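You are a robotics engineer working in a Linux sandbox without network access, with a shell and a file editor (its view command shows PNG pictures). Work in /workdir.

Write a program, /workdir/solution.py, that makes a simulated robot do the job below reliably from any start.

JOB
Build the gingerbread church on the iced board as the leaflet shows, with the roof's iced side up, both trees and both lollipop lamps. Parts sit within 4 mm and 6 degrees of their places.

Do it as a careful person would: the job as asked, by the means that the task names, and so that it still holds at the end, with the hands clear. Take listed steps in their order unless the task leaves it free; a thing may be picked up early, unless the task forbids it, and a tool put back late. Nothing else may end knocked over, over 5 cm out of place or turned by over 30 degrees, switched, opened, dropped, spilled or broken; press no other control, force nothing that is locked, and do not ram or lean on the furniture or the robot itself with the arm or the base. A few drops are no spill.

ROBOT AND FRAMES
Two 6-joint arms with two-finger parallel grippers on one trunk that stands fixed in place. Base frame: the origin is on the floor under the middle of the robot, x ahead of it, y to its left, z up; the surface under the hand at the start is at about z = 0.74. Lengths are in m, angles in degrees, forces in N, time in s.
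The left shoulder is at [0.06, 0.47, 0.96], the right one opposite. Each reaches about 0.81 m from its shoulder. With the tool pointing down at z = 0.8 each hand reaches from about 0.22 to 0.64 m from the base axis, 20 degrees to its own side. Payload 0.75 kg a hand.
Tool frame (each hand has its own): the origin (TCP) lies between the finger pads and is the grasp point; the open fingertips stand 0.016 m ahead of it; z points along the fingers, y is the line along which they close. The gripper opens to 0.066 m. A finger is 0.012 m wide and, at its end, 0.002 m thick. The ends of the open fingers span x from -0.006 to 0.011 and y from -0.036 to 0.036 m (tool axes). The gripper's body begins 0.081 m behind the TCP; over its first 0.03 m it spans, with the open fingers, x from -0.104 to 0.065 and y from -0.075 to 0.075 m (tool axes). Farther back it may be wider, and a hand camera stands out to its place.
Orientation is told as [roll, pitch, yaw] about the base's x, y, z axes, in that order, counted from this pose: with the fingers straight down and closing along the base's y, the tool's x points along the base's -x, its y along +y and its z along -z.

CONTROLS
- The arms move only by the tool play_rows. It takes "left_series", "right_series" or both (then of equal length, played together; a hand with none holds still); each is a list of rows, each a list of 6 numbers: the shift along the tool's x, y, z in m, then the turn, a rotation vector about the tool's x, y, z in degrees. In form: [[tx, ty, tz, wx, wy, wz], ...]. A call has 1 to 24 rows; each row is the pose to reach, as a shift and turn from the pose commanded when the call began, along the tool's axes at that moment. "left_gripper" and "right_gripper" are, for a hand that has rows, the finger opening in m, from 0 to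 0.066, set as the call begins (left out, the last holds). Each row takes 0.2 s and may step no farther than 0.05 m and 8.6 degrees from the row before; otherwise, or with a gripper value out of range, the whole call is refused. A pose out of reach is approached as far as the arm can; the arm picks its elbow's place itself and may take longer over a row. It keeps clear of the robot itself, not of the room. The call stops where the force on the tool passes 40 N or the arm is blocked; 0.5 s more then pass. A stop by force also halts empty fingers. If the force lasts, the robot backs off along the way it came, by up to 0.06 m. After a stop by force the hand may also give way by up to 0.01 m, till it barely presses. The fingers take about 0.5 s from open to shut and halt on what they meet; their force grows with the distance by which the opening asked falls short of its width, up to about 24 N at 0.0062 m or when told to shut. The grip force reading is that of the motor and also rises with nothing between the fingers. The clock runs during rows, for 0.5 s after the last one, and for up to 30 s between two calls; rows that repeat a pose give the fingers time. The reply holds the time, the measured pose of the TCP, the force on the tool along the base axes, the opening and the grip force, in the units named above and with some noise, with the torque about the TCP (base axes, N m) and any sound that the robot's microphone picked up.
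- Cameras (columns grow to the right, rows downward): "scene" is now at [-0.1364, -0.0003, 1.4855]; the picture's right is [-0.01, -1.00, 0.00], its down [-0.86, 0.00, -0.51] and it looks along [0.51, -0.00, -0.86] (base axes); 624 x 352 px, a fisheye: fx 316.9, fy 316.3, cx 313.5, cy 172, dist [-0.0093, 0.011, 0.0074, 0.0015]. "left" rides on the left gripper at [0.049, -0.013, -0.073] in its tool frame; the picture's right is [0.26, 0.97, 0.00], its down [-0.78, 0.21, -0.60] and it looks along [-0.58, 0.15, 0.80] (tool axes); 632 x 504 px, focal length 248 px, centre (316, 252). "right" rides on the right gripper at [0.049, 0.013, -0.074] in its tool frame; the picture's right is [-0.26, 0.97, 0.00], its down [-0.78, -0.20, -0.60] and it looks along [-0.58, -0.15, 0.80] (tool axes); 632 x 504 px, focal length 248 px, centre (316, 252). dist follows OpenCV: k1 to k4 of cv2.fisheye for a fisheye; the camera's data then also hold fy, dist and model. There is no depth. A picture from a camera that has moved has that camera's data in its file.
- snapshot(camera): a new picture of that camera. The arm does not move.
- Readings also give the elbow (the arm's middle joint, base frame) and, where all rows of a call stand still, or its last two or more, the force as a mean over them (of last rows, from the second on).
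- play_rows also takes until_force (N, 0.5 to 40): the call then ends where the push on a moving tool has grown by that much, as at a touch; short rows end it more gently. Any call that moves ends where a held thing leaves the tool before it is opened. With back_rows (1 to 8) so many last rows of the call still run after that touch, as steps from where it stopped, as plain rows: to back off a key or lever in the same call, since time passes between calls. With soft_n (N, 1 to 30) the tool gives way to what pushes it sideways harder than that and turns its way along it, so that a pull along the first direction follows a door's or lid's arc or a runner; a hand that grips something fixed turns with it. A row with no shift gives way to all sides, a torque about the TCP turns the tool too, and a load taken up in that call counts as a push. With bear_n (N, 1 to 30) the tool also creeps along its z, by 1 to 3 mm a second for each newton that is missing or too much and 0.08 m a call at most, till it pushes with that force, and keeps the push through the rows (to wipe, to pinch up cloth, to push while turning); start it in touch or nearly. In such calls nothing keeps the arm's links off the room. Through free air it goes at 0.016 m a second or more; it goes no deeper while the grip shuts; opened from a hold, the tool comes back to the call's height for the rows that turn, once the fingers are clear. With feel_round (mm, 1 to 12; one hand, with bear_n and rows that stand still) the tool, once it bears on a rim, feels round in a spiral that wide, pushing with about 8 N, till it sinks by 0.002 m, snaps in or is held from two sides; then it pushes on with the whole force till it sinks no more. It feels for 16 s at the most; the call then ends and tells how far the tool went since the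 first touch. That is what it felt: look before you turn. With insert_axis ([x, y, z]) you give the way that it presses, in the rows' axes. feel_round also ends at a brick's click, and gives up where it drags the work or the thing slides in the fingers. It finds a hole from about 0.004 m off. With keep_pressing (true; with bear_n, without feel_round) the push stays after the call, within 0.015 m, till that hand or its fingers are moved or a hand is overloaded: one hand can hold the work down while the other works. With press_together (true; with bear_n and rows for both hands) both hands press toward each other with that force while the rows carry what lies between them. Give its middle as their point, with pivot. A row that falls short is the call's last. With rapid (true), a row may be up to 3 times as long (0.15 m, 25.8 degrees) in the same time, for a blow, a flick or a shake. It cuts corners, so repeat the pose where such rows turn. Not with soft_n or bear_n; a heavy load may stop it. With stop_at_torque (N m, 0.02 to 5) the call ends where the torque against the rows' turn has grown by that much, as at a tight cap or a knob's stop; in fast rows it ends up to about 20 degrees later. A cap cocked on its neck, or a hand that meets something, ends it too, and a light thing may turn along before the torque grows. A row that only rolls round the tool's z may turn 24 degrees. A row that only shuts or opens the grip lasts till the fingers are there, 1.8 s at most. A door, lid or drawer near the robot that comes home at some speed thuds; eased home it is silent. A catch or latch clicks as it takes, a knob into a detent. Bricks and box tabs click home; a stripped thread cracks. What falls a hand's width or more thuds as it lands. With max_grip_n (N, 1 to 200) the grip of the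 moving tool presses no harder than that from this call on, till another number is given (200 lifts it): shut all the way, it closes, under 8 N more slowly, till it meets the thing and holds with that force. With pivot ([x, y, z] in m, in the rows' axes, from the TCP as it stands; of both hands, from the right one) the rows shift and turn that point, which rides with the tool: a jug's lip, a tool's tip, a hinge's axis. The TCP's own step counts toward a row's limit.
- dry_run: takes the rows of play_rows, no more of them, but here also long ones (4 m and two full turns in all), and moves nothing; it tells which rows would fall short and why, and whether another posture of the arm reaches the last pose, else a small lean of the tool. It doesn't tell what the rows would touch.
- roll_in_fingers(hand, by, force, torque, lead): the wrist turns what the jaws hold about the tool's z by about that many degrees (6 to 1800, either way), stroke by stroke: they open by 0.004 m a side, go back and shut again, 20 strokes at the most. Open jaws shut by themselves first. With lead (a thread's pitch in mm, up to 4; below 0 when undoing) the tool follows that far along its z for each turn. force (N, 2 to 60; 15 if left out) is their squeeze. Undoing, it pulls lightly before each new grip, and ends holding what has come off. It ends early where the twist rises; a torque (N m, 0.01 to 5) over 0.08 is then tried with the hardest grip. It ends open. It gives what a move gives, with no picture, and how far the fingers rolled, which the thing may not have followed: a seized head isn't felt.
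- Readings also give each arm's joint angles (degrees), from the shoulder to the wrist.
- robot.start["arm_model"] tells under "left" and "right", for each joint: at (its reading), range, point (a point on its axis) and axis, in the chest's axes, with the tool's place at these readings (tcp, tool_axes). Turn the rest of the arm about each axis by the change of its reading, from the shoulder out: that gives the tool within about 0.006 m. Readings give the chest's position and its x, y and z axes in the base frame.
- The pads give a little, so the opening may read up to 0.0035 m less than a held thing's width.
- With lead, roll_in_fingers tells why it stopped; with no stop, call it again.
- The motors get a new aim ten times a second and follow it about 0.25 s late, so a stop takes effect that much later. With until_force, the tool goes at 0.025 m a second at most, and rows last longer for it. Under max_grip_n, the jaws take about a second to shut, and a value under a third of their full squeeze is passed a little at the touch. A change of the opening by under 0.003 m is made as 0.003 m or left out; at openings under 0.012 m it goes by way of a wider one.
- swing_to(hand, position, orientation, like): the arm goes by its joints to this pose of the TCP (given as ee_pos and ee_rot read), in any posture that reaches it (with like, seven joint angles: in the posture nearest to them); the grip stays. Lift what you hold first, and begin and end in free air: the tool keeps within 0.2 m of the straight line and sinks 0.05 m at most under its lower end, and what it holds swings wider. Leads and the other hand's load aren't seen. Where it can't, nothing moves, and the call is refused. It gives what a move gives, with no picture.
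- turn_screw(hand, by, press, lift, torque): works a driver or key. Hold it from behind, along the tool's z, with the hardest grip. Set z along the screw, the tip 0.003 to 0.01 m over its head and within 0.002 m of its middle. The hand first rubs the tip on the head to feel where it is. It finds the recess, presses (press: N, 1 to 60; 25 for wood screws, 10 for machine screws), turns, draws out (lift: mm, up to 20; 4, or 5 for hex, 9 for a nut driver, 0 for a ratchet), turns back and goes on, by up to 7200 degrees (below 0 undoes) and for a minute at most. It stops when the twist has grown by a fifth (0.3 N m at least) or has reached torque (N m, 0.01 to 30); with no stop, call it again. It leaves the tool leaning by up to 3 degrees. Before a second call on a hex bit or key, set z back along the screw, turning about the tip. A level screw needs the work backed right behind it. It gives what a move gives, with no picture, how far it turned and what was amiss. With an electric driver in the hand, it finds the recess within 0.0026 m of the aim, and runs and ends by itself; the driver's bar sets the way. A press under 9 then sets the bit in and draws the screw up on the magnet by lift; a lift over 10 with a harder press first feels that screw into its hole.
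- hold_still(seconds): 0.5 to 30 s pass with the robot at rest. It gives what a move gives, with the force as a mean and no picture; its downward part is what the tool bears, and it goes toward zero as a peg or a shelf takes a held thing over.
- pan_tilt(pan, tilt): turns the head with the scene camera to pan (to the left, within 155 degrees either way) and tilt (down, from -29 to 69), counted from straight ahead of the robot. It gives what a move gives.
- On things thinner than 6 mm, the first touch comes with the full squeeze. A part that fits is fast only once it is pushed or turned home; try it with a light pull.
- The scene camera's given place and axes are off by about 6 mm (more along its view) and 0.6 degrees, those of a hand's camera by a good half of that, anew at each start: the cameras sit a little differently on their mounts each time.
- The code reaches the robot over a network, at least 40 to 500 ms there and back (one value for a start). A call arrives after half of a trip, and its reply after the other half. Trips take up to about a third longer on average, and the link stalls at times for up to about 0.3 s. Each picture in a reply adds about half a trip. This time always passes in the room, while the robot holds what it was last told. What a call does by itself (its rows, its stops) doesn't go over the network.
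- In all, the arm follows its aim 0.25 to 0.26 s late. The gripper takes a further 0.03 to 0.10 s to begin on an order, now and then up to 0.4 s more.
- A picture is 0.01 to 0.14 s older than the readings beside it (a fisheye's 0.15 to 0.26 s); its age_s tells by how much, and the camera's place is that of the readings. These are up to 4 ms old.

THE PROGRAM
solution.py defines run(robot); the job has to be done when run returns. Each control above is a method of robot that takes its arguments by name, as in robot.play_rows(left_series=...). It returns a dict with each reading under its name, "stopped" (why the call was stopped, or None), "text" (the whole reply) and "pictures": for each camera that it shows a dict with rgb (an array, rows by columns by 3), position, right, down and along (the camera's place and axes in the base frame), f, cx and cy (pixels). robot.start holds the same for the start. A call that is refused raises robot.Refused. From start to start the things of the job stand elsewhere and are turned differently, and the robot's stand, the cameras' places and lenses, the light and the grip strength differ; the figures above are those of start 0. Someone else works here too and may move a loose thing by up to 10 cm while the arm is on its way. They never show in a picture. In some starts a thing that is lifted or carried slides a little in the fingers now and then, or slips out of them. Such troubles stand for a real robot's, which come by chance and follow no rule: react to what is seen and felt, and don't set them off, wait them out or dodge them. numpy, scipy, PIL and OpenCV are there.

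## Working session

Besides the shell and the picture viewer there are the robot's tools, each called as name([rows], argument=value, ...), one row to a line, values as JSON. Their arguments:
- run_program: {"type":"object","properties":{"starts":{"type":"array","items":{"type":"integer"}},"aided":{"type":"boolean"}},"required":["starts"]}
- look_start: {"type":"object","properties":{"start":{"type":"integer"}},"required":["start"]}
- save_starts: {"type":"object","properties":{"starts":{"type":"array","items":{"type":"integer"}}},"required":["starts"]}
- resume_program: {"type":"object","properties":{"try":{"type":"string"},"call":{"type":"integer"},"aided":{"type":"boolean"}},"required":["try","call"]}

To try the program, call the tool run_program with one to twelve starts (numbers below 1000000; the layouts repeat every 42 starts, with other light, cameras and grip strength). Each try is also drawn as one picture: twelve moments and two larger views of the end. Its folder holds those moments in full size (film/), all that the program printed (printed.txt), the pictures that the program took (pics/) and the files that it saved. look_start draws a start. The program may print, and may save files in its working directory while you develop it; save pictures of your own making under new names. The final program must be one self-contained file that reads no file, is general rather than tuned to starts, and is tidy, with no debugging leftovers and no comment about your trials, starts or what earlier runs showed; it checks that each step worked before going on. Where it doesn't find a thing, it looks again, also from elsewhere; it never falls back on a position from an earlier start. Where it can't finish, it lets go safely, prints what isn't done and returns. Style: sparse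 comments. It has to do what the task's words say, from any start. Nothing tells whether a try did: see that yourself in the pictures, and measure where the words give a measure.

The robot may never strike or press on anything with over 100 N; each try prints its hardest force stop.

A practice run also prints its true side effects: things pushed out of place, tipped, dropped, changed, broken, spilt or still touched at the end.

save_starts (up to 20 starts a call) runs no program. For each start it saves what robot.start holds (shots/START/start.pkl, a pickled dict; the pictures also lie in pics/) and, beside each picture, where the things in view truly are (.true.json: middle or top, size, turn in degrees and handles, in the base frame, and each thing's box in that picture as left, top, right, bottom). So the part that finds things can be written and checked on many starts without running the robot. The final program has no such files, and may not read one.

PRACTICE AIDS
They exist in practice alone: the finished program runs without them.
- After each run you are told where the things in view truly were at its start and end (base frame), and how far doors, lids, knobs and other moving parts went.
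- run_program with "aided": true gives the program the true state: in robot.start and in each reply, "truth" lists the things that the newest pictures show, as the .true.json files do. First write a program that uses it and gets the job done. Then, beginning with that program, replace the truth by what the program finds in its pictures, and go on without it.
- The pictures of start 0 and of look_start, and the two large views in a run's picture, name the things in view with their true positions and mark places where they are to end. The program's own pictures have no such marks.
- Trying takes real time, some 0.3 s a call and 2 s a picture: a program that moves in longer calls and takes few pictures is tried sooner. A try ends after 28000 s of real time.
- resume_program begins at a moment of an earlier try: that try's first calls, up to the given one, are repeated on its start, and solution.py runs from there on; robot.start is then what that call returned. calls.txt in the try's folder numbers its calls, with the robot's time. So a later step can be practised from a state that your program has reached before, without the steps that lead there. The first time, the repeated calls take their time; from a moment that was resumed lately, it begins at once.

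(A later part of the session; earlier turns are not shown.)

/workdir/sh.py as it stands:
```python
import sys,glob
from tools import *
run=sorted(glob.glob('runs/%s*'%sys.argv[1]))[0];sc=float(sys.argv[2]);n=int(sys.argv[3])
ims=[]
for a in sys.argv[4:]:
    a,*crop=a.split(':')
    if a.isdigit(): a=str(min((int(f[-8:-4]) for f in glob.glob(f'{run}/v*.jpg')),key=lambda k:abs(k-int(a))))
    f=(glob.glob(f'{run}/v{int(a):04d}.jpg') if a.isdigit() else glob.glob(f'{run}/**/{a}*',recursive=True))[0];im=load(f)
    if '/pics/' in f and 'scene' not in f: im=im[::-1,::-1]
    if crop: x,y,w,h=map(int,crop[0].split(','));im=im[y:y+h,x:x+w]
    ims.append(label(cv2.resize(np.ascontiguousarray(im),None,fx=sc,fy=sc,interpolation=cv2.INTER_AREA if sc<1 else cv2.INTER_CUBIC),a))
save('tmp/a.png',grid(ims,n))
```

```bash
cd /workdir; cat src/i_plan.py; cat dbg.py; cat mk.py
```

```text
# ---------------------------------------------------------------- grasps and hand-overs

SPINS = [turn('z', a) for a in range(0, 360, 15)]
SYMMETRIES = {'roof panel': [EYE], 'cap': SPINS[::6], 'spire': SPINS, 'lollipop': SPINS,
              'candy cane': SPINS + [S @ turn('x', 180) for S in SPINS]}
# Where round things may be held: height on the axis, width, cost.
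BARRELS = {'lollipop': [(58, 17.8, 0)],
           'spire': [(74, 17, 0), (55, 22.5, 0), (40, 28.4, 0), (25, 34.3, 0), (7, 39.2, 0.5)],
           'candy cane': [(z, 11.8, z / 40) for z in (0, 15, 30, 45)]}
# How a hemmed-in lamp may be taken out: height, width, cost, slant of the grip across the axis.
MAKESHIFTS = [(58, 21, 4, 45), (58, 21, 4, -45), (58, 21, 5, 25), (58, 21, 5, -25), (40, 4.1, 35, 0), (22, 4.1, 35, 0)]
# Where plates may be held by their edges: x, z, width.
EDGES = {'gable': [(53.3, 46, 19.3)], 'nave wall': [(64.3, 25, 11.2)], 'lower tree half': [(0, 5, 51.8)],
         'upper tree half': [(0, 5, 51.8)], 'lower tower wall': [(0, 72, 32.6), (28.8, 72, 10.2)],
         'upper tower wall': [(0, 53, 32.6), (28.8, 53, 10.2)], 'cross': [(0, 23.5, 27.6), (0, 33, 8.2)]}
PAD = np.array([(x, 0, z) for x in (-1, 3, 7) for z in (-6, -1, 4, 9, 14)]) * MM
BACK_OFF, ROOM_TO_GRASP, ROOM_TO_LET_GO = 45, 16, 9


def symmetries(kind):
    return np.array(SYMMETRIES.get(kind, SPINS[::12]))


def face_grasps(shape, sides):
    run, pitch = np.arange(-110, 110), min(10, shape.radius / MM / 6)
    for tilt, offset in itertools.product(range(-120, 121, 15), np.arange(-7, 8) * pitch):
        start = moved(EYE, shape.middle) @ turn('y', tilt) @ DOWN @ shift(offset)
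        inside = shape.distance(apply(start, np.outer(run, [0, 0, MM]))) < 0
        for depth, side in itertools.product((-6, 3, 12) if inside.any() else (), sides):
            G = start @ shift(z=run[inside.argmax()] + depth) @ side @ shift(-3)
            cover = np.mean(shape.distance(apply(G, PAD)) < 0)
            if cover > 0.45:
                yield G, 6, 6 * (1 - cover) ** 2 + abs(G[0, 3]) / (50 * MM) + abs(tilt) / 150


def edge_grasps(kind):
    for (x, z, width), angle, side in itertools.product(EDGES.get(kind, ()), range(0, 360, 15), (90, -90)):
        for reach in (5, 13.8) if kind == 'cross' else (13.8,) if 45 <= angle % 180 <= 135 else ():
            G = shift(x, 0, z) @ turn('x', angle) @ DOWN @ turn('z', side) @ shift(-3, 0, -reach)
            yield G, width, (0.6 + reach / 15 if kind == 'cross' else 4) + abs(angle % 180 - 90) / 100


def round_grasps(kind, makeshift):
    places = [(*place, 0) for place in BARRELS[kind]] + MAKESHIFTS * (makeshift and kind == 'lollipop')
    for (height, width, cost, slant), tilt, reach in itertools.product(places, range(-135, 136, 15), (1, 6, 10, 12.5)):
        G = shift(z=height) @ turn('x', slant) @ turn('y', tilt) @ DOWN @ shift(-3, 0, -reach)
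        on_slope = np.clip(67.5 - apply(G, PAD)[:, 2].min() / MM, 0, 6) * (kind == 'spire' and height > 12.5)  # It would squeeze out.
        yield G, width, cost + on_slope / 4 + (reach / 11) ** 3 / 2 + abs(tilt) / 150


def cap_grasps():
    for tilt, offset, reach in itertools.product(range(-75, 76, 15), (-20, -10, 0, 10, 20), (8, 12)):
        yield shift(offset, 0, 2.5) @ turn('y', tilt) @ DOWN @ shift(-3, 0, -reach), 58, abs(offset) / 25 + abs(tilt) / 100
    for spin, tilt, side in itertools.product((0, 45), (-20, 0, 20), SPINS[::12]):
        yield turn('z', spin) @ shift(0, 23.3, 9) @ turn('y', tilt) @ DOWN @ side @ shift(-3, 0, -12.5), 6, 2


@functools.cache
def grasps(kind, makeshift=False):
    """Tool poses in the part's frame, the widths held, and costs."""
    shape = SHAPES[kind]
    found = (round_grasps(kind, makeshift) if kind in BARRELS else cap_grasps() if kind == 'cap' else
             [*face_grasps(shape, SPINS[::12] if kind == 'roof panel' else [EYE]), *edge_grasps(kind)])
    found = [(G, width, cost) for G, width, cost in found if shape.clearance(gripper_skin(round(width) + 2), G, 3) > -0.3]
    if kind in BARRELS:
        found = [(G, width, cost) for G, width, cost in found for skin in [gripper_skin(opened(kind, width, ROOM_TO_LET_GO))]
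                 if all(shape.clearance(skin, G @ shift(z=-back), 3) > 2 for back in (10, 20, 30, 40))]
    return [np.array(column) for column in zip(*found)]


def gripper_balls(G, widths):
    """A rough hull of the gripper at each grasp: centres and radii."""
    balls = np.array([(x, e * y, z, r) for x, y, z, r in ((3, 3, 8, 4), (2, 5, -8, 9), (0, 14, -45, 20), (0, 52, -92, 24))
                      for e in (1, -1)] + [(0, 0, -110, 36), (-70, 0, -115, 30), (46, 0, -86, 17), (0, 0, -170, 34)], float)
    centres = balls[:, :3] + widths[:, None, None] / 2 * np.outer(np.r_[[1, -1] * 3, [0] * 6], [0, 1, 0])
    return (centres @ G[:, :3, :3].transpose(0, 2, 1) + G[:, None, :3, 3] / MM).astype(np.float32), balls[:, 3]


def pair_costs(kind, G, widths, H, other_widths):
    """For each grasp G and each grasp H: a cost of holding both at once, and which symmetry H takes for it."""
    (A, radii), stride = gripper_balls(G, widths), 3 if kind in BARRELS else 1
    S = symmetries(kind)[::stride]
    room = np.full((len(S), len(G), len(H)), 40, np.float32)
    for s, turned in enumerate(S):
        B = gripper_balls(turned @ H, other_widths)[0]
        for a, b in itertools.product(range(len(radii)), repeat=2):
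            squares = dot(A[:, a], A[:, a])[:, None] + dot(B[:, b], B[:, b]) - 2 * A[:, a] @ B[:, b].T
            np.minimum(room[s], np.sqrt(np.abs(squares)) - radii[a] - radii[b], out=room[s])
    # Fingers that point at each other from left and right suit the two arms best.
    cosine = np.einsum('ai,sbi->sab', G[:, :3, 2], (S[:, None] @ H)[..., :3, 2])
    costs = np.where(room > 7, 3 + 16 / np.maximum(room, 7) + 1.5 * np.abs(cosine + 0.3), np.inf)
    return costs.min(0).astype(np.float32), (stride * costs.argmin(0)).astype(np.int8)


@functools.cache
def all_pair_costs(kind):
    return pair_costs(kind, *grasps(kind)[:2], *grasps(kind)[:2])


def reach_cost(hand, ways, elbow=0):
    """Of a series of tool poses (first axis) to be passed in straight lines. With its elbow bent less, the arm is unsteady."""
    q, margin = hand.solve(ways)
    margin = np.where(np.abs(q - q[0]).max((0, -1)) < 50 * DEG, margin.min(0), -1)
    stretch = np.maximum(elbow - q[0, ..., 2] / DEG, 0)
    return np.where(margin > 2, (np.maximum(22 - margin, 0) / 12) ** 2 + (stretch / 8) ** 2, np.inf)


def opened(kind, width, room):
    """The opening around a width; a finger that goes into a slot has little room."""
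    in_slot = kind.endswith(('wall', 'gable')) and width > 6
    return min(round(width) + (min(room, 5) if in_slot else room), Hand.WIDE)


class Stage:
    """The ways to hold a part where it is picked up or set down; clearance is checked only on demand."""

    def __init__(self, hands, poses, extras, G, widths, openings, lift, obstacles, graze=0.8, elbow=0):
        self.hands, self.poses, self.widths, self.openings = hands, poses, widths, openings
        self.obstacles, self.graze = obstacles, graze
        T = poses[:, None] @ G
        self.ways = np.array([T, T @ shift(z=-15), T @ shift(z=-BACK_OFF), *(shift(z=lift * t) @ T for t in (0.15, 0.5, 1))])
        self.options = np.array([[reach_cost(hand, ways, elbow) for ways in self.ways.swapaxes(0, 1)] for hand in hands]) + extras
        self.costs, self.chosen = self.options.min(1), {}

    def check(self, h, g):
        hand, options = self.hands[h], self.options[h, :, g]
        order = np.argsort(options)[:np.isfinite(options).sum()]
        centres, radii = gripper_balls(self.ways[0, order, g], np.full(len(order), self.openings[g]))
        room = self.obstacles.distance(centres.reshape(-1, 3) * MM, 36 * MM).reshape(-1, len(radii)) / MM
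        self.costs[h, g], self.chosen[h, g] = np.inf, None
        for s in order[(room > 0.7 * radii).all(1)][:12]:
            least = 7
            for k, q in enumerate(hand.solve(self.ways[:, s, g])[0]):
                skin = hand.skin(q, self.openings[g] if k < 3 else self.widths[g], loaded=False)
                gap = self.obstacles.clearance(skin, reach=7)
                least = min(least, gap)
                cost = options[s] + (7 - least) ** 2 / 15 + 8 * max(0.8 - least, 0)
                if gap < (1.5 if k == 2 else -self.graze) or cost > self.costs[h, g] - 0.2:
                    break
            else:
                self.costs[h, g], self.chosen[h, g] = cost, self.poses[s]

    def settle(self, rest):
        """Checks the cheapest holds, given the cost of the rest of the way, until the best one is sure."""
        while True:
            h, g = np.unravel_index((self.costs + rest).argmin(), self.costs.shape)
            if (self.costs + rest)[h, g] == np.inf:
                return None
            if (h, g) in self.chosen:
                return h, g
            self.check(h, g)


class Planner(Sight):
    """Chooses the chain of grasps that takes a part to its place."""

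    def meeting(self, kind, giver, G, width, H, other_width, obstacles):
        """A pose of the part in which the other hand can take it by H."""
        taker = self.other(giver)
        for (A, a), (B, b) in itertools.permutations(((G, width), (H, other_width))):
            holding, coming = Obstacles(gripper(A, a)), gripper_skin(opened(kind, b, ROOM_TO_GRASP))
            if any(holding.clearance(coming, B @ shift(z=-back), 12) < 3.5 + back / 6 for back in (0, 20, BACK_OFF)):
                return None
        T = np.tile(EYE, (2500, 1, 1))
        T[:, :3, :3] = Rotation.from_quat(self.rng.standard_normal((len(T), 4))).as_matrix()
        T[:, :3, 3] = self.rng.uniform([0.3, -0.12, 0.9], [0.42, 0.12, 1.08], (len(T), 3))
        cost = 6 * T[:, 2, 3] + sum(reach_cost(hand, np.array([T @ K, T @ K @ shift(z=-BACK_OFF)]))
                                    for hand, K in ((giver, G), (taker, H)))
        for k in np.argsort(cost)[:min(25, np.isfinite(cost).sum())]:
            postures = [(hand, hand.solve(T[k] @ np.array([K, K @ shift(z=-BACK_OFF)]))[0]) for hand, K in ((giver, G), (taker, H))]
            skins = [np.concatenate([hand.skin(q, Hand.WIDE, False) for q in qs]) for hand, qs in postures]
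            arms = [Obstacles([link for q in qs for link in hand.arm(q)]) for hand, qs in postures]
            if all(o.clearance(skin) > 22 for o, skin in zip([obstacles] * 3 + arms, [placed_skin(SHAPES[kind].skin, T[k])] + skins + skins[::-1])):
                return T[k]
        return None

    def picking(self, part, G, widths, costs, lift, obstacles):
        upright = turn('z', np.arctan2(part.pose[2, 1], part.pose[2, 0]) / DEG * (part.kind in BARRELS))
        openings = [opened(part.kind, w, ROOM_TO_LET_GO) for w in widths]
        return Stage(self.hands, part.pose @ upright @ symmetries(part.kind), costs, G, widths, openings, lift, obstacles,
                     0.8 if part.parent else 2.8)

    def plan(self, part, goal):
        """Returns the holds (hand, grasp, width, the part's pose when taken), the pose to let go at, and the cost."""
        kind, holder = part.kind, self.holder(part)
        G, widths, costs = grasps(kind)
        costs = costs + min(goal.setbacks, 1.5) * np.random.default_rng(goal.setbacks).random(len(costs))
        pairs, turns = all_pair_costs(kind)
        if holder:
            row = pair_costs(kind, inv(part.local)[None], np.array([holder.width]), G, widths)
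            G, widths, costs = np.r_[G, [inv(part.local)]], np.r_[widths, holder.width], np.r_[costs, 0]
            pairs, turns = np.pad(np.r_[pairs, row[0]], ((0, 0), (0, 1)), constant_values=np.inf), np.r_[turns, row[1]]
        obstacles, S, target = self.obstacles([part]), symmetries(kind), self.board.pose @ goal.target()
        openings = [opened(kind, w, ROOM_TO_LET_GO) for w in widths]
        releases = np.array([R @ turned for R, _ in goal.releases for turned in S])
        place = Stage(self.hands, target @ releases, np.repeat([c for _, c in goal.releases], len(S))[:, None] + 2 * costs, G,
                      widths, openings, goal.hover, obstacles, elbow=68 if kind == 'nave wall' else 55)
        pick = self.picking(part, G, widths, 0.7 * costs, 40, obstacles)
        if holder:
            first = self.hands.index(holder), len(G) - 1
            pick.costs[:] = np.inf
            pick.costs[first], pick.chosen[first] = 0, part.pose
        pairs, meetings = np.array([pairs + 0.7 * costs] * 2, np.float32), {}
        for _ in range(600):
            chain = cheapest_chain(pick, pairs, place)
            if not chain:
                break
            steps = [(h, a, b) for (h, a), (_, b) in zip(chain, chain[1:])]
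            for h, a, b in set(steps) - set(meetings):
                meetings[h, a, b] = self.meeting(kind, self.hands[h], G[a], widths[a], S[turns[a, b]] @ G[b], widths[b], obstacles)
                if meetings[h, a, b] is None:
                    alike = [(norm(G[:, :3, 3] - G[k, :3, 3]) < 11 * MM) & (norm(G[:, :3, :3] - G[k, :3, :3]).max(1) < 0.1)
                             for k in (a, b)]
                    pairs[h] += 0.4 * np.outer(*alike)
                    pairs[h, a, b] = np.inf
            if all(meetings[step] is not None for step in steps):
                (h, g), twist = chain[0], inv(part.pose) @ pick.chosen[chain[0]]
                holds = [(self.hands[h], twist @ G[g], widths[g], part.pose)]
                for h, a, b in steps:
                    at, twist = meetings[h, a, b] @ inv(twist), twist @ S[turns[a, b]]
                    holds.append((self.hands[1 - h], twist @ G[b], widths[b], at))
                cost = pick.costs[chain[0]] + 12 * len(steps) + place.costs[chain[-1]]
                return holds, inv(target) @ place.chosen[chain[-1]] @ inv(twist), cost
        return [], None, np.inf


def cheapest_chain(pick, pairs, place):
    """The (hand, grasp) pairs from picking to placing, with at most three hand-overs."""
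    def spread_out(costs, matrices):
        stages = [costs]
        for _ in range(3):
            stages.append(np.array([(c[c < np.inf, None] + m[c < np.inf]).min(0, initial=np.inf)
                                    for c, m in zip(stages[-1], matrices)])[::-1])
        return np.array(stages)

    while True:
        arrivals = spread_out(pick.costs.astype(np.float32), pairs)
        last = place.settle(arrivals.min(0))
        if not last:
            return None
        chain = [last]
        for before in arrivals[:arrivals[:, last[0], last[1]].argmin()][::-1]:
            h, g = 1 - chain[0][0], chain[0][1]
            chain.insert(0, (h, (before[h] + pairs[h, :, g]).argmin()))
        if chain[0] in pick.chosen:
            return chain
        pick.check(*chain[0])
        pick.settle(spread_out(place.costs.astype(np.float32), pairs[::-1].transpose(0, 2, 1)).min(0))


# ---------------------------------------------------------------- the leaflet

class Goal:
    """A place on the board.

    `gates` are the heights (top, bottom) above the release between which the way is tight, `slack` is how far the part
    may be set off the middle of its supports, and `askew` is the share of the allowed error that is put up with."""

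    def __init__(self, kind, at, gates, supports=(), releases=((EYE, 0),), slack=0, askew=0.9):
        self.kind, self.at, self.gates, self.supports, self.releases = kind, at, gates, supports, releases
        self.hover, self.slack, self.askew, self.part, self.setbacks = gates[0][0] + 13, np.array(slack), askew, None, 0
        self.play, self.nudges = (5, 12) if kind == 'lollipop' else (0.8, 3)
        self.slide = np.array([0.8, 0.8, 3 if kind == 'candy cane' else 0.8])
        self.lag = 1.8 if supports and kind != 'cross' else 3
        self.low_enough = 0.7 - releases[0][0][2, 3] / MM  # Pressed down, a part slides sideways.

    def ahead(self, height):
        """The gates that a part at this height has not yet passed."""
        return [(top, bottom) for top, bottom in self.gates if height > bottom - 3.5 or not bottom]

    def miss(self, local=None):
        """How far the part, or another pose of it, is from its place, as a share of what is allowed."""
        off, middle = inv(self.at) @ (self.part.local if local is None else local), self.part.shape.middle
        degrees = np.arccos(min(off[2, 2], 1)) / DEG if self.kind in BARRELS else apart(off, EYE)[1]
        return max(norm(apply(off, middle) - middle) / (4 * MM), degrees / 6)

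    def crooked(self):
        """Whether the part stands off in a way that putting it in anew would mend."""
        return (self.miss() > self.askew and all(g.part for g in self.supports)
                and self.miss() > self.miss(shift(*self.toward_place()) @ self.target()) + 0.3)

    def toward_place(self):
        """A shift of the target, in mm, that keeps the errors of stacked parts from adding up."""
        return np.clip((self.at - self.target())[:2, 3] / MM, -self.slack, self.slack)

    def target(self, lift=0):
        """The place on the board, shifted and turned to suit where the supports really stand."""
        rows, offsets = [[0, 0, 2 * MM]], [0]
        for support in self.supports:
            point = apply(inv(support.at), self.at[:3, 3] + [0, 0, lift * MM]) * [1, 0, 1]
            nominal = apply(support.at, point)
            x, y, _ = nominal - self.at[:3, 3]
            rows += [[1, 0, -y], [0, 1, x]]
            offsets += list(apply(support.part.local, point) - nominal)[:2]
        x, y, yaw = np.linalg.lstsq(np.array(rows), np.array(offsets))[0]
        return pose((turn('z', yaw / DEG) @ self.at)[:3, :3], self.at[:3, 3] + [x, y, 0])


def leaflet():
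    across, tower, nave = turn('z', 90), shift(TOWER_U, AXIS_V), shift(NAVE_U, AXIS_V)
    gables = [Goal('gable', shift(u, AXIS_V) @ across, [(8, 0)]) for u in GABLE_U]
    naves = [Goal('nave wall', nave @ shift(y=v), [(76, 68), (41, 33), (0, 0)], gables) for v in (40, -40)]
    lower = [Goal('lower tower wall', tower @ shift(u) @ across, [(8, 0)]) for u in (20, -20)]
    upper = [Goal('upper tower wall', tower @ shift(y=v), [(125, 125), (62, 62), (0, 0)], lower) for v in (20, -20)]
    roof = [Goal('roof panel', nave @ turn('z', a) @ shift(0, -54.3, 57.6) @ turn('x', -45) @ shift(y=-2.93), [(7, 0)], gables,
                 [(shift(0, 2.93, 0.5) @ turn('x', tilt) @ shift(y=-2.93), tilt / 5) for tilt in (1, 5, 9, 12, 15, 18)], (5, 0.2), 0.75)
            for a in (180, 0)]
    cap = Goal('cap', tower @ shift(z=125.4), [(6, 0)], lower + upper, slack=0.8, askew=0.6)
    cane = Goal('candy cane', nave @ shift(z=117.3) @ turn('y', 90), [(4, 0)], gables,
                [(shift(-rise), rise / 4) for rise in (0, 2, 4)], (5, 0.2), 0.58)
    spire = Goal('spire', tower @ shift(z=130.7), [(8, 0)], [cap], slack=0.6, askew=0.66)
    cross = Goal('cross', tower @ shift(z=211.5), [(9, 0)], [spire], [(shift(z=3.5), 0)], 0.6, 0.75)
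    trunks = [Goal('lower tree half', shift(u, FRONT_V), [(8, 0)]) for u in TREE_U]
    lamps = [Goal('lollipop', shift(u, FRONT_V), [(9, 0)], releases=[(shift(z=4.2), 0)], askew=0.62) for u in LAMP_U[::-1]]
    crowns = [Goal('upper tree half', trunk.at @ across, [(42, 42), (14, 0)], [trunk], [(shift(z=20), 0)]) for trunk in trunks]
    return [*gables, *naves, *lower, *upper, *roof, cap, cane, spire, cross, *trunks, *crowns, *lamps]
import pickle, time, traceback, base64, zlib, sys
LOG = open('log.txt', 'w')
STOP_AFTER, STATE, SKIP = 99, None, ()
#OPTIONS
np.set_printoptions(suppress=True, linewidth=220, precision=2)


class Tap:
    def __init__(s, robot):
        s.robot, s.start, s.Refused, s.n, s.truth, s.clock, s.t0 = robot, robot.start, robot.Refused, 0, [], 0, time.time()

    def __getattr__(s, name):
        def call(**k):
            s.n += 1
            r = getattr(s.robot, name)(**k)
            s.truth, s.clock = r.get('truth', s.truth) if name == 'snapshot' else s.truth, r.get('clock', s.clock)
            if r['stopped'] or 'sound' in r or 'out of reach' in r['text']:
                say('!!', name, r['stopped'], r.get('sound'), [l for l in r['text'].split('\n') if not l.startswith(('left_', 'right_', 'chest', 'head', 'clock', 'left joints', 'right joints'))], r['left_ee_pos'], r['right_ee_pos'])
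            return r
        return call


def say(*a):
    print('%4d %5.0f %4.0f' % (TAP.n, TAP.clock, time.time() - TAP.t0), *a, file=LOG, flush=True)


def six(T):
    d = logm(T)
    return '[%5.1f %5.1f %5.1f mm %5.1f %5.1f %5.1f deg]' % (*d[3:] / MM, *d[:3] / DEG)


def traced(name, show):
    inner = getattr(Builder, name)

    def outer(s, *a, **k):
        t = time.time()
        try:
            r = inner(s, *a, **k)
        except Failed as e:
            say('FAILED in', name, e)
            raise
        text = show(s, r, *a, **k)
        if text:
            say(name, text, '(%.1fs)' % (time.time() - t) if time.time() - t > 4 else '')
        return r
    setattr(Builder, name, outer)


def show_look(s, picture, hand, *a, **k):
    if picture is None:
        return 'REJECTED %.2f' % s.world.agreement()
    seen = [b for b in s.things if b.seen]
    found = s.world.outlines(picture, hand.camera, seen, 3)
    im = cv2.resize(np.clip(picture.rgb, 0, 255).astype(np.uint8), None, fx=2, fy=2, interpolation=cv2.INTER_CUBIC)
    for o in found.values():
        for p, w in zip(o.pixels, o.match(np.zeros(len(o.hue)), 0.9)[1]):
            cv2.circle(im, tuple(((p * 2 + .5) * 16).round().astype(int)), 14, (0, 255, 255) if w > .4 else (255, 0, 255), -1, cv2.LINE_AA, 4)
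    cv2.imwrite('v%04d.jpg' % TAP.n, im[::-1, ::-1, ::-1], [cv2.IMWRITE_JPEG_QUALITY, 80])
    short = lambda b: ''.join(w[:2] for w in b.kind.split()) + str(s.things.index(b))
    return hand.side[0] + ' ' + ' '.join('%s:%.0f/%d' % (short(b), 100 * b.fit, b.seen) for b in seen)


def true_error(s, b):
    d = [(np.array(t['centre']) - b.middle, t.get('tilt'), t['yaw']) for t in TAP.truth if t['name'].split()[-1] == b.kind.split()[-1]]
    d = min(d, key=lambda x: norm(x[0])) if d else None
    return '%s tilt %s yaw %s' % ((d[0] / MM).round(1), d[1], d[2]) if d and norm(d[0]) < 0.05 else '-'


def checkpoint(s):
    W, ix = s.world, lambda b: None if b is None else s.world.bodies.index(b)
    state = dict(n=TAP.n, P=W.P, bodies=[(ix(b.parent), b.local, b.known) for b in W.bodies], parts=[ix(g.part) for g in ALL_GOALS],
                 hands=[({k: v for k, v in vars(h).items() if isinstance(v, (np.ndarray, int, float))}, ix(h.held), h.joints.q) for h in s.hands],
                 own={k: v for k, v in vars(s).items() if k in ('gains', 'leaflet_anchor', 'surveyed')},
                 start={**{k: v for k, v in TAP.start.items() if '_ee_' in k}, 'pictures': {c: {**p, 'rgb': p['rgb'].shape} if not isinstance(p['rgb'], tuple) else p for c, p in TAP.start['pictures'].items()}})
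    for p in state['start']['pictures'].values():
        p['rgb'] = p['rgb'] if isinstance(p['rgb'], tuple) else p['rgb'].shape
    pickle.dump(state, open('state%04d.pkl' % TAP.n, 'wb'))
    say('checkpoint', TAP.n)


def restore(s, state):
    W = s.world
    W.P, TAP.n = state['P'], state['n']
    for b, (parent, local, known) in zip(W.bodies, state['bodies']):
        b.parent, b.local, b.known = None if parent is None else W.bodies[parent], local, known
    for g, k in zip(ALL_GOALS, state['parts']):
        g.part = None if k is None else W.bodies[k]
    for h, (values, held, q) in zip(s.hands, state['hands']):
        vars(h).update({k: v for k, v in values.items() if np.shape(v) == np.shape(getattr(h, k))})
        h.held, h.joints.q = None if held is None else W.bodies[held], q
    vars(s).update(state['own'])


def part_off(s, hand):
    goal, release = s.now
    B, got = s.board.pose, hand.held.pose @ inv(release)
    want = B @ goal.target((got - B @ goal.target())[2, 3] / MM)
    return six(pose(B[:3, :3].T @ got[:3, :3] @ want[:3, :3].T @ B[:3, :3], B[:3, :3].T @ (got - want)[:3, 3]))


def show_line(s, ok, hand, T, *a, **k):
    e = pose((hand.tool.pose @ inv(T))[:3, :3], (hand.tool.pose - T)[:3, 3])
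    extra = 'part ' + part_off(s, hand) if hand.held and getattr(s, 'now', None) else ''
    return '%s off %s f %s %s' % (hand.side[0], six(e), np.array(s.reply[hand.side + '_ft_force']), extra)


inner_seat, inner_install = Builder.seat, Builder.install


def seat(s, goal, hand, release, **k):
    s.now = goal, release
    try:
        return inner_seat(s, goal, hand, release, **k)
    finally:
        s.now = None


def install(s, goal):
    k = ALL_GOALS.index(goal)
    checkpoint(s)
    if k >= STOP_AFTER:
        raise SystemExit
    say('=====', k, goal.kind)
    inner_install(s, goal)
    if goal.part:
        say('placed', k, goal.kind, six(inv(goal.at) @ goal.part.local), 'true-est', true_error(s, goal.part))


Builder.seat, Builder.install = seat, install
traced('look', show_look)
traced('line', show_line)
def show_sink(s, r, hand, mm):
    goal, release = s.now
    return 'part %s step %.1f f %s' % (part_off(s, hand), mm, np.array(s.reply[hand.side + '_ft_force']))


traced('sink', show_sink)
traced('peck', lambda s, r, goal, hand, place, top, bottom: '%s %s %s' % (goal.kind, top, 'through' if r else 'CAUGHT'))
traced('grip', lambda s, r, hand, opening, *a, **k: '%s %s -> %.1f %.1f N' % (hand.side[0], opening, hand.opening, hand.force))
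traced('hunt', lambda s, r, b, *a, **k: '%s %s %.2f %s %s' % (b.kind, b.middle.round(3) * 1000, b.fit, b.pose[:3, 2], true_error(s, b)) if b.known else '')
traced('plan', lambda s, r, part, goal: '' if not isinstance(part, Body) else 'NONE' if not r[0] else ' > '.join('%s %s dir %s' % (h.side[0], (G[:3, 3] / MM).round(0), G[:3, 2]) for h, G, w, at in r[0]) + ' release ' + six(r[1]) + ' cost %.1f' % r[2])
traced('take', lambda s, r, hand, part, G, w: '%s %s' % (part.kind, six(inv(G) @ inv(part.local))))
traced('survey', lambda s, r: ' '.join('\n   %s %s %s' % (h.side, h.joints.local / DEG, six(inv(h.mount) @ h.camera.local)) for h in s.hands) + ' '.join('\n   %s %s %s' % (b.kind, b.known, b.middle.round(4) * 1000) for b in [s.board] + s.parts[-4:]))
traced('confirm', lambda s, r, b, *a, **k: '%s %s true-est %s' % (b.kind, r, true_error(s, b)))
traced('straighten', lambda s, r, g: '%s %s' % (g.kind, g.part and six(inv(g.at) @ g.part.local)))
traced('anchor', lambda s, r, h, q: '%s adrift %s off %s' % (h.side, h.adrift, (h.joints.q - q) / DEG))
traced('calibrate', lambda s, r, *a: str(r))
traced('put_aside', lambda s, r, *a, **k: str(r))
traced('watch', lambda s, r, *a, **k: '' if r else 'NOVIEW')
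traced('inspect', lambda s, r: 'done')
traced('seat', lambda s, r, *a, **k: '')
traced('lose', lambda s, r, b: b.kind)
traced('search', lambda s, r, b: b.kind)
traced('measure_held', lambda s, r, hand, *a, **k: '%s in hand %s true-est %s' % (hand.held.kind, six(inv(hand.held.local)), true_error(s, hand.held)))
traced('carry', lambda s, r, *a: '')
traced('close_on', lambda s, r, *a: '')
traced('uncertainty', lambda s, r, e: '%.2f' % r)
traced('draw_board_near', lambda s, r: '%s %.1f' % (s.board.pose[:3, 3] * 1000, heading(s.board.pose)))


inner_follow, MOVES = Motion.follow, []


def follow(s, hand, path, *a, **k):
    q0 = hand.joints.q.copy()
    inner_follow(s, hand, path, *a, **k)
    if sys._getframe(2).f_code.co_name == 'peck':
        say('line', show_line(s, 0, hand, forward(hand.side, path[-1])))
    MOVES.append((TAP.n, hand.side, q0, np.array(path) - hand.joints.local, hand.command.copy(), hand.joints.q.copy(), hand.held and hand.held.kind))


Motion.follow = follow


def run(robot):
    global TAP, ALL_GOALS
    TAP = Tap(robot)
    state = STATE and pickle.loads(zlib.decompress(base64.b64decode(STATE)))
    if state:
        TAP.start = {**state['start'], 'pictures': {c: {**p, 'rgb': np.zeros(p['rgb'], np.uint8)} for c, p in state['start']['pictures'].items()}}
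    builder = Builder(TAP)
    ALL_GOALS = list(builder.goals)
    builder.goals = [g for k, g in enumerate(ALL_GOALS) if k not in SKIP]
    try:
        if state:
            restore(builder, state)
            builder.survey = builder.draw_board_near = builder.clear_site = lambda: None
        try:
            builder.build()
        except Failed as e:
            print('Giving up:', e)
        builder.finish()
        for k, g in enumerate(ALL_GOALS):
            if g.part:
                say('final', k, g.kind, six(inv(g.at) @ g.part.local), 'miss %.2f' % g.miss())
        if TAP.truth:
            for name in ('scene', 'left', 'right'):
                TAP.snapshot(camera=name)
                say('truth', name, TAP.truth)
    except SystemExit:
        pass
    except Exception:
        say(traceback.format_exc())
        print(traceback.format_exc()[-600:])
    pickle.dump(MOVES, open('moves.pkl', 'wb'))
    say('end', [h.joints.local / DEG for h in builder.hands])
    print('calls', TAP.n, 'real %.0f s' % (time.time() - TAP.t0), 'cpu %.0f' % time.process_time())
"""mk.py [stop=N] [state=runs/X/stateNNNN.pkl] [skip=1,2] [extra=file]: builds solution.py with the debug layer."""
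import glob,sys,base64,zlib
o=dict(a.split('=') for a in sys.argv[1:]);t=''
if 'stop' in o: t+='STOP_AFTER = %s\n'%o['stop']
if 'skip' in o: t+='SKIP = (%s,)\n'%o['skip']
if 'state' in o: t+='STATE = %r\n'%base64.b64encode(zlib.compress(open(o['state'],'rb').read())).decode()
src=''.join(open(f).read() for f in sorted(glob.glob('/workdir/src/*.py')))+'\n\n'+open('/workdir/dbg.py').read().replace('#OPTIONS\n',t)
if 'extra' in o: src+='\n\n'+open(o['extra']).read()
open('/workdir/solution.py','w').write(src);compile(src,'solution.py','exec')
```

```bash
cd /workdir; python3 sh.py 076_start257 0.62 4 588_left.png 593_left.png 594_right.png 600_left.png 602_left.png 604_left.png 606_left.png 608_left.png 610_left.png 620_left.png 622_left.png 626_left.png 635_left.png 671_left.png 684_left.png 705_left.png; cat runs/076_start257/printed.txt | head -3; sed -n 540,600p runs/076_start257/calls.txt | tr '\n' ';'
```

```text
Trying again: the fingers missed the candy cane
Trying again: the candy cane is not where it was
Trying again: the fingers missed the candy cane
540 1467.7 s play_rows;541 1468.1 s snapshot;542 1476.6 s play_rows;543 1477.0 s snapshot;544 1483.6 s play_rows;545 1484.0 s snapshot;546 1489.0 s play_rows;547 1489.4 s snapshot;548 1494.0 s play_rows;549 1494.5 s snapshot;550 1508.1 s play_rows;551 1508.5 s snapshot;552 1512.5 s play_rows;553 1514.7 s play_rows;554 1517.2 s play_rows;555 1521.0 s play_rows;556 1522.3 s play_rows;557 1524.0 s play_rows;558 1527.1 s play_rows;559 1531.7 s play_rows;560 1537.1 s play_rows;561 1537.5 s snapshot;562 1542.5 s play_rows;563 1542.9 s snapshot;564 1551.7 s play_rows;565 1553.5 s play_rows;566 1553.9 s snapshot;567 1560.8 s play_rows;568 1561.2 s snapshot;569 1566.5 s play_rows;570 1566.9 s snapshot;571 1575.0 s play_rows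;572 1576.1 s play_rows;573 1576.5 s snapshot;574 1581.9 s play_rows;575 1582.3 s snapshot;576 1585.5 s play_rows;577 1587.7 s play_rows;578 1590.2 s play_rows;579 1593.5 s play_rows;580 1596.0 s play_rows;581 1596.5 s snapshot;582 1604.7 s play_rows;583 1606.4 s play_rows;584 1606.8 s snapshot;585 1614.4 s play_rows;586 1614.8 s snapshot;587 1618.8 s play_rows;588 1619.2 s snapshot;589 1622.2 s play_rows;590 1623.5 s play_rows;591 1624.8 s play_rows;592 1626.1 s play_rows;593 1627.5 s play_rows;594 1627.9 s snapshot;595 1630.7 s play_rows;596 1632.4 s play_rows;597 1634.1 s play_rows;598 1637.3 s play_rows;599 1637.7 s snapshot;600 1639.7 s snapshot;
```

View /workdir/tmp/a.png

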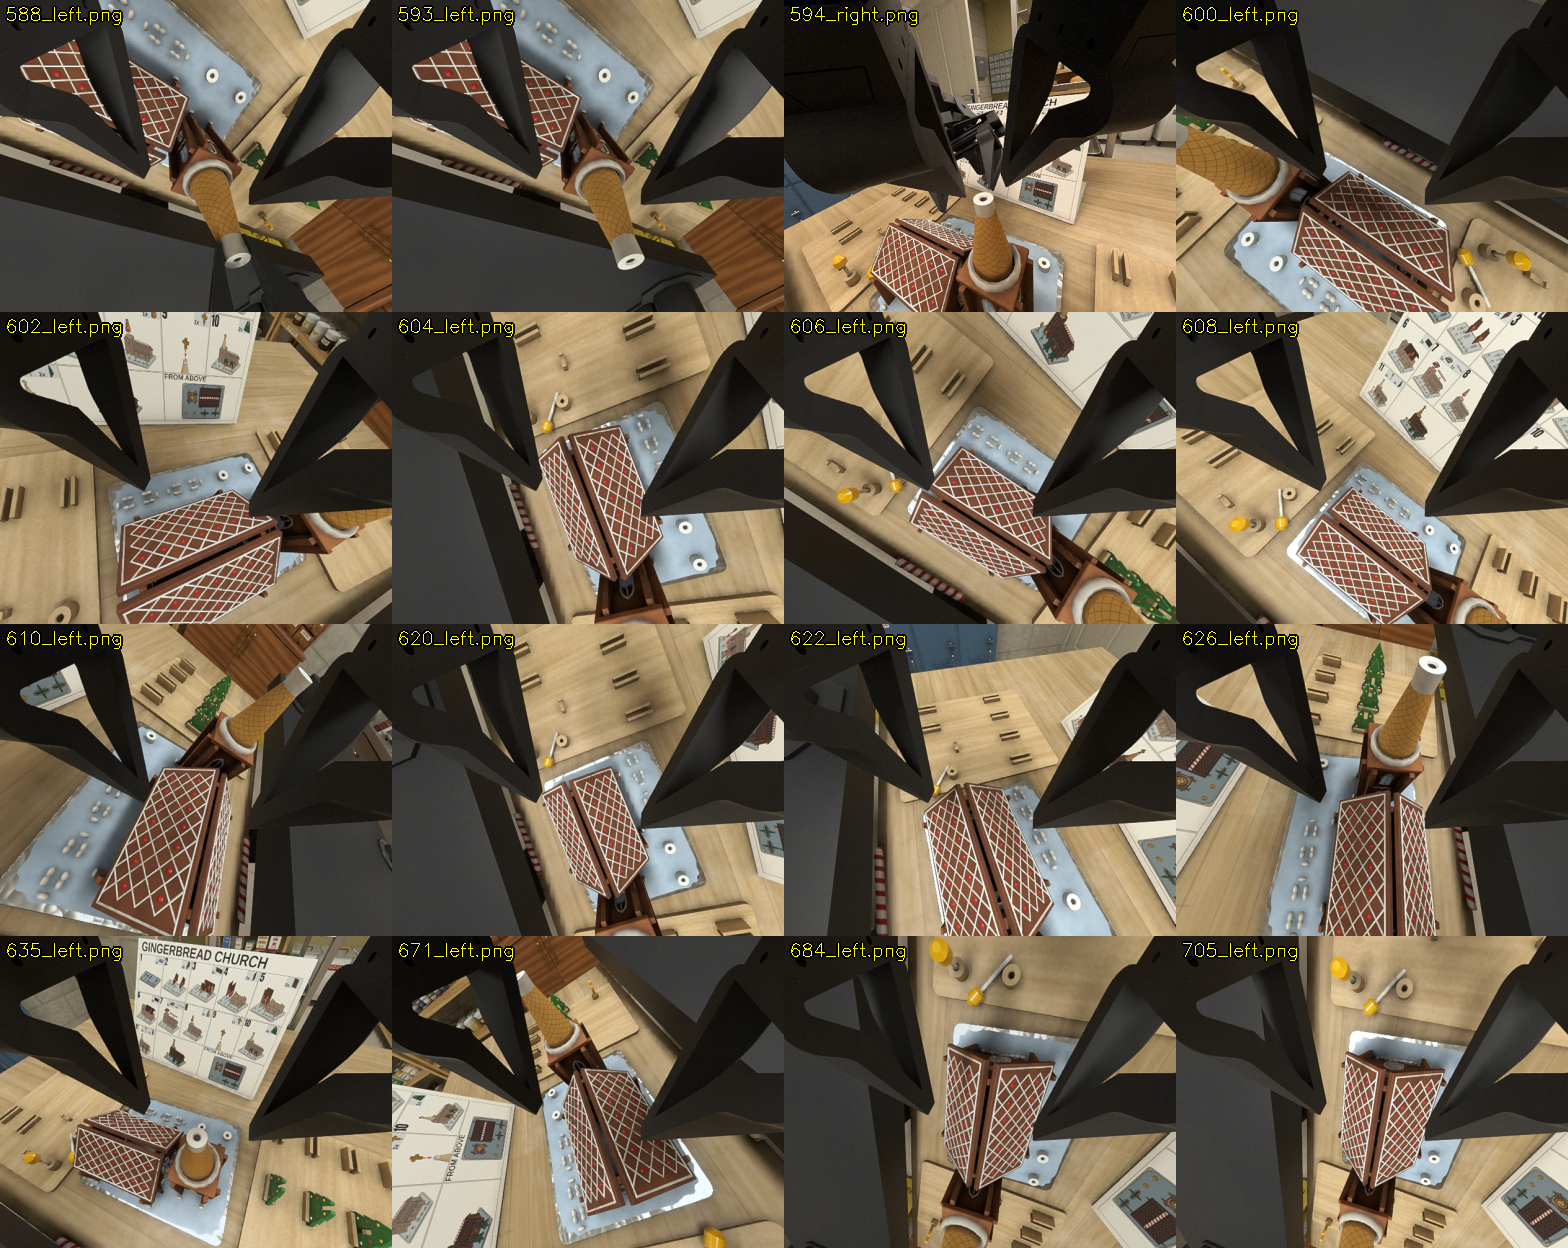

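```bash
cd /workdir; python3 sh.py 076_start257 0.62 4 528_left.png 530_right.png 534_right.png 539_right.png 545_right.png 546_left.png 552_left.png 555_left.png 557_left.png 559_left.png 561_left.png 564_right.png 505_left.png 507_right.png 514_right.png 520_left.png; sed -n 455,540p runs/076_start257/calls.txt | tr '\n' ';' | sed 's/ s play_rows/p/g;s/ s snapshot/S/g'
```

```text
455 1245.4p;456 1245.8S;457 1250.0p;458 1250.4S;459 1254.9p;460 1258.3p;461 1261.2p;462 1263.0p;463 1263.4S;464 1264.5S;465 1270.8p;466 1271.3S;467 1275.6p;468 1276.0S;469 1282.1p;470 1282.5S;471 1285.4p;472 1285.8S;473 1290.6p;474 1291.0S;475 1295.6p;476 1296.0S;477 1300.1p;478 1300.5S;479 1303.7p;480 1304.1S;481 1307.0p;482 1308.8p;483 1309.2S;484 1311.0p;485 1312.7p;486 1314.4p;487 1317.5p;488 1317.9S;489 1320.0S;490 1326.0p;491 1332.0p;492 1334.1p;493 1341.1p;494 1342.8p;495 1343.2S;496 1351.1p;497 1353.8p;498 1354.2S;499 1358.4p;500 1358.8S;501 1364.3p;502 1364.7S;503 1369.5p;504 1369.9S;505 1374.2p;506 1378.5p;507 1379.0S;508 1386.2p;509 1387.6p;510 1388.0S;511 1390.7p;512 1392.8p;513 1395.3p;514 1398.5p;515 1401.4p;516 1407.5p;517 1407.9S;518 1414.9p;519 1415.3S;520 1423.0p;521 1423.5S;522 1427.5p;523 1427.9S;524 1431.1p;525 1432.4p;526 1433.7p;527 1435.1p;528 1436.4p;529 1437.7p;530 1438.1S;531 1440.6p;532 1442.3p;533 1443.8p;534 1447.0p;535 1447.4S;536 1448.6S;537 1453.8p;538 1458.9p;539 1466.0p;540 1467.7p;
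```

View /workdir/tmp/a.png

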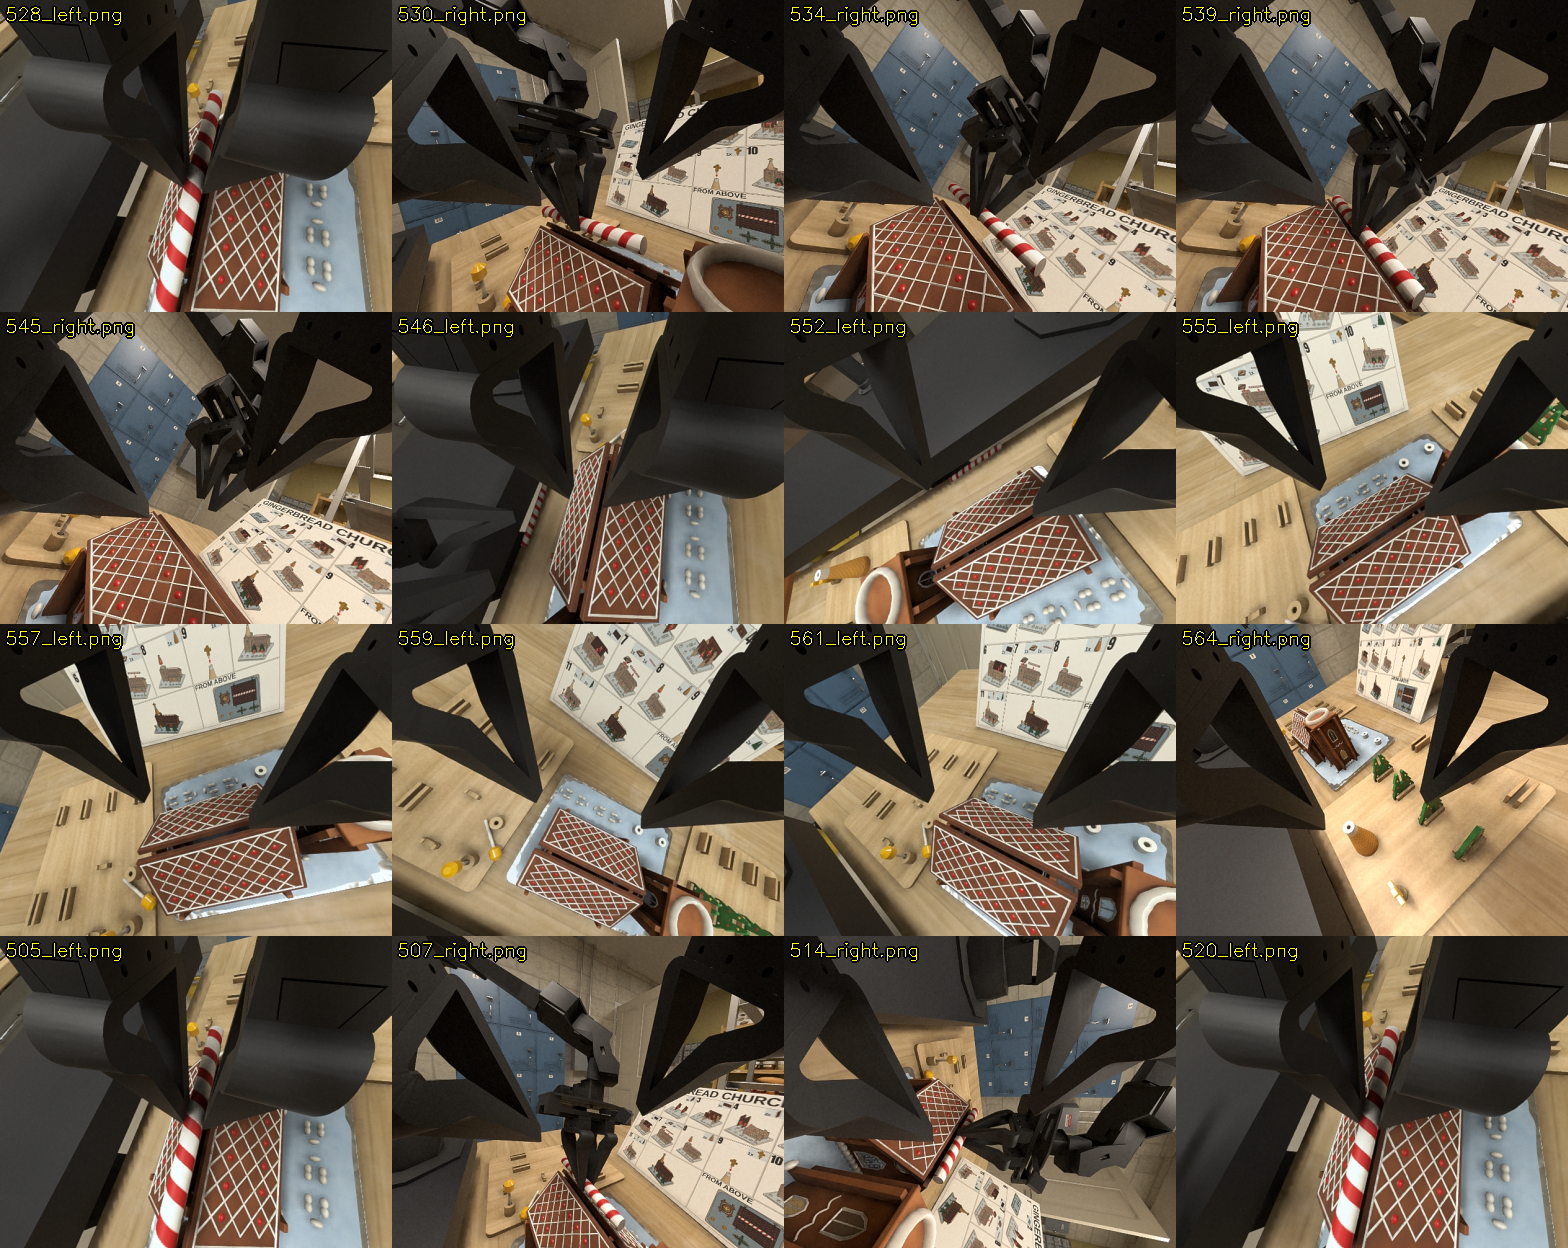

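```bash
cd /workdir; ls runs/076_start263/pics | grep png | sed 's/_right.png/r/;s/_left.png/l/' | tr '\n' ' '; echo; ls runs/076_start260/pics | grep png | sed 's/_right.png/r/;s/_left.png/l/' | tr '\n' ' '; echo;  ls runs/076_start252/pics | grep png | sed 's/_right.png/r/;s/_left.png/l/' | tr '\n' ' '; python3 sh.py 076_start260 0.5 5 $(ls runs/076_start260/pics | grep png | sed -n '6p;13,31p'); cp tmp/a.png tmp/b.png
```

```text
000l 000r 000_scene.png 004_scene.png 006_scene.png 008_scene.png 011l 014l 017l 020l 023l 026l 030r 033r 036r 039r 041r 044r 048r 051r 054r 057r 059r 063l 074l 080l 089l 092r 094r 099r 1001l 1003l 1005l 1007l 1010l 1013r 1015r 1018r 1021r 1023r 1027r 1030r 1034r 1036r 1038r 1041r 1044r 1048r 1051r 1054l 1057r 105r 1060r 1063l 1065l 106l 1070r 1073r 1075r 1079l 1082l 1085l 1088l 1090l 1092l 1095l 1097l 1099l 112l 123r 126r 141r 145l 147l 152l 158l 159r 167l 177r 181r 195r 198l 201l 213l 223l 225l 230l 231r 238l 250r 255r 267r 270l 272l 288l 297l 299l 305l 306r 313r 322r 324l 326l 328l 333l 338l 339r 346r 354r 357l 359l 364l 369l 370r 374r 383r 386l 389l 391l 397l 402l 404l 409l 410r 414r 423r 426l 428l 433l 438l 440l 446l 447r 453l 462l 464r 466r 478r 483r 484l 490l 499r 502r 515r 518l 520l 526l 527r 529l 534l 535r 540r 542r 550r 553l 555l 561l 566l 567r 573l 581l 583r 585r 587r 591l 594r 596r 598r 600r 606r 611r 612l 619r 621r 623r 625r 627r 629r 640r 643r 646r 657r 660r 662r 664r 667r 670r 680r 682r 684r 686r 688r 690r 702r 704r 706r 709r 711r 713r 715r 717r 719r 724r 726r 728r 731r 734r 736r 740r 742r 746l 750r 753l 756r 759l 762r 767l 769l 773r 776r 779l 782r 785l 788l 790l 792l 796l 799l 803r 805r 807r 809r 811r 813r 815r 817r 820r 823r 827r 830r 833r 838r 841r 843r 845r 848r 850r 853r 859l 863r 867l 871r 875l 880r 885l 887l 890r 894r 898l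 901r 904l 907l 910l 912l 915l 917l 920r 922r 924r 926r 928r 930r 932r 935r 938r 941r 944r 946r 948r 952r 955r 959r 961r 964r 967l 970r 973r 976l 978l 984r 987r 989r 992l 995l 997l 999l 
000l 000r 000_scene.png 004_scene.png 006_scene.png 008_scene.png 011l 014l 017l 020l 023l 025l 029_scene.png 031_scene.png 034l 037l 040l 043l 046l 048l 052_scene.png 054_scene.png 057l 060l 063l 065l 068l 070l 074_scene.png 076_scene.png 078l 081l 084l 086l 089l 091l 095r 098r 100r 103r 105r 107r 111_scene.png 113_scene.png 115r 117r 120r 122r 124r 126r 130_scene.png 132_scene.png 134r 136r 139r 142r 144r 146r 151_scene.png 153_scene.png 155r 157r 160r 162r 164r 166r 170_scene.png 172_scene.png 
000l 000r 000_scene.png 005_scene.png 007_scene.png 009_scene.png 012l 015l 018l 021l 024l 027l 031r 035r 038r 041r 044r 046r 053l 064l 070l 080l 083r 085r 092r 098r 099l 1000l 1003r 1006r 1008r 1010r 1014r 1019r 1020l 1024l 1027r 1030r 1038r 1041l 1045l 1047l 1053l 1058l 1059r 105l 1065r 1074r 1077l 1079l 1081l 1090l 1095l 1096r 1101r 1110r 1113l 1117l 1119l 1124l 1129l 1130r 1136r 1145r 1148l 1151l 1153l 1161l 1166l 1167r 116r 1172r 1180r 1183l 1187l 1189l 118r 1193l 1205l 1210l 1211r 1218r 121r 1226r 1229l 1232l 1234l 1240l 1252l 1257l 1258r 1263l 1265l 126r 1273l 1276r 1279r 1282r 1284r 1295r 1296l 1298r 1300r 1302r 1304r 1309r 1310l 1315l 1318l 1326l 1329r 1331r 1333r 1343r 1345r 1347r 1356r 1357l 135r 1365l 1367l 137r 140r 144r 151r 153r 155r 164r 166r 169r 174r 180r 182r 184r 193r 195r 201r 203r 205r 211r 214r 216r 220r 223r 226r 232l 234l 238l 241r 256l 259l 261l 272r 278r 282r 293r 295l 297l 304r 306l 308l 313r 315l 318l 321r 323l 325l 333r 335l 337l 345l 350l 351r 356l 359l 363l 367l 377r 382r 384r 396r 398l 401l 408l 413l 414r 419l 429l 432r 434r 444r 453r 455r 461r 462l 467l 475l 478r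 480r 490r 502r 504r 509r 510l 517r 527l 530l 542l 544r 546r 548r 555r 560r 561l 567r 578l 580l 593l 596r 599r 601r 612r 617r 618l 622l 624l 628r 637l 640l 652l 655r 658r 660r 666r 669r 671r 676r 677l 682r 693l 698l 710l 713r 717r 719r 724r 729r 731r 737r 738l 744l 752l 754r 756r 761r 766r 767l 772l 781l 784r 786r 795r 800r 801l 806l 808l 810l 812l 815l 817l 821r 824r 833l 835l 847l 850r 852r 857r 863r 864l 869l 877l 880r 883r 886r 888r 892r 897r 898l 903l 905l 907l 909l 915l 918r 920r 922r 924r 927r 928l 930r 932r 934r 936l 938r 940r 942r 944r 946r 948l 951r 953r 955r 957l 959r 961r 963r 965r 968r 969l 971r 973r 975r 980r 981l 985l 987l 989l 991l 994l 
```

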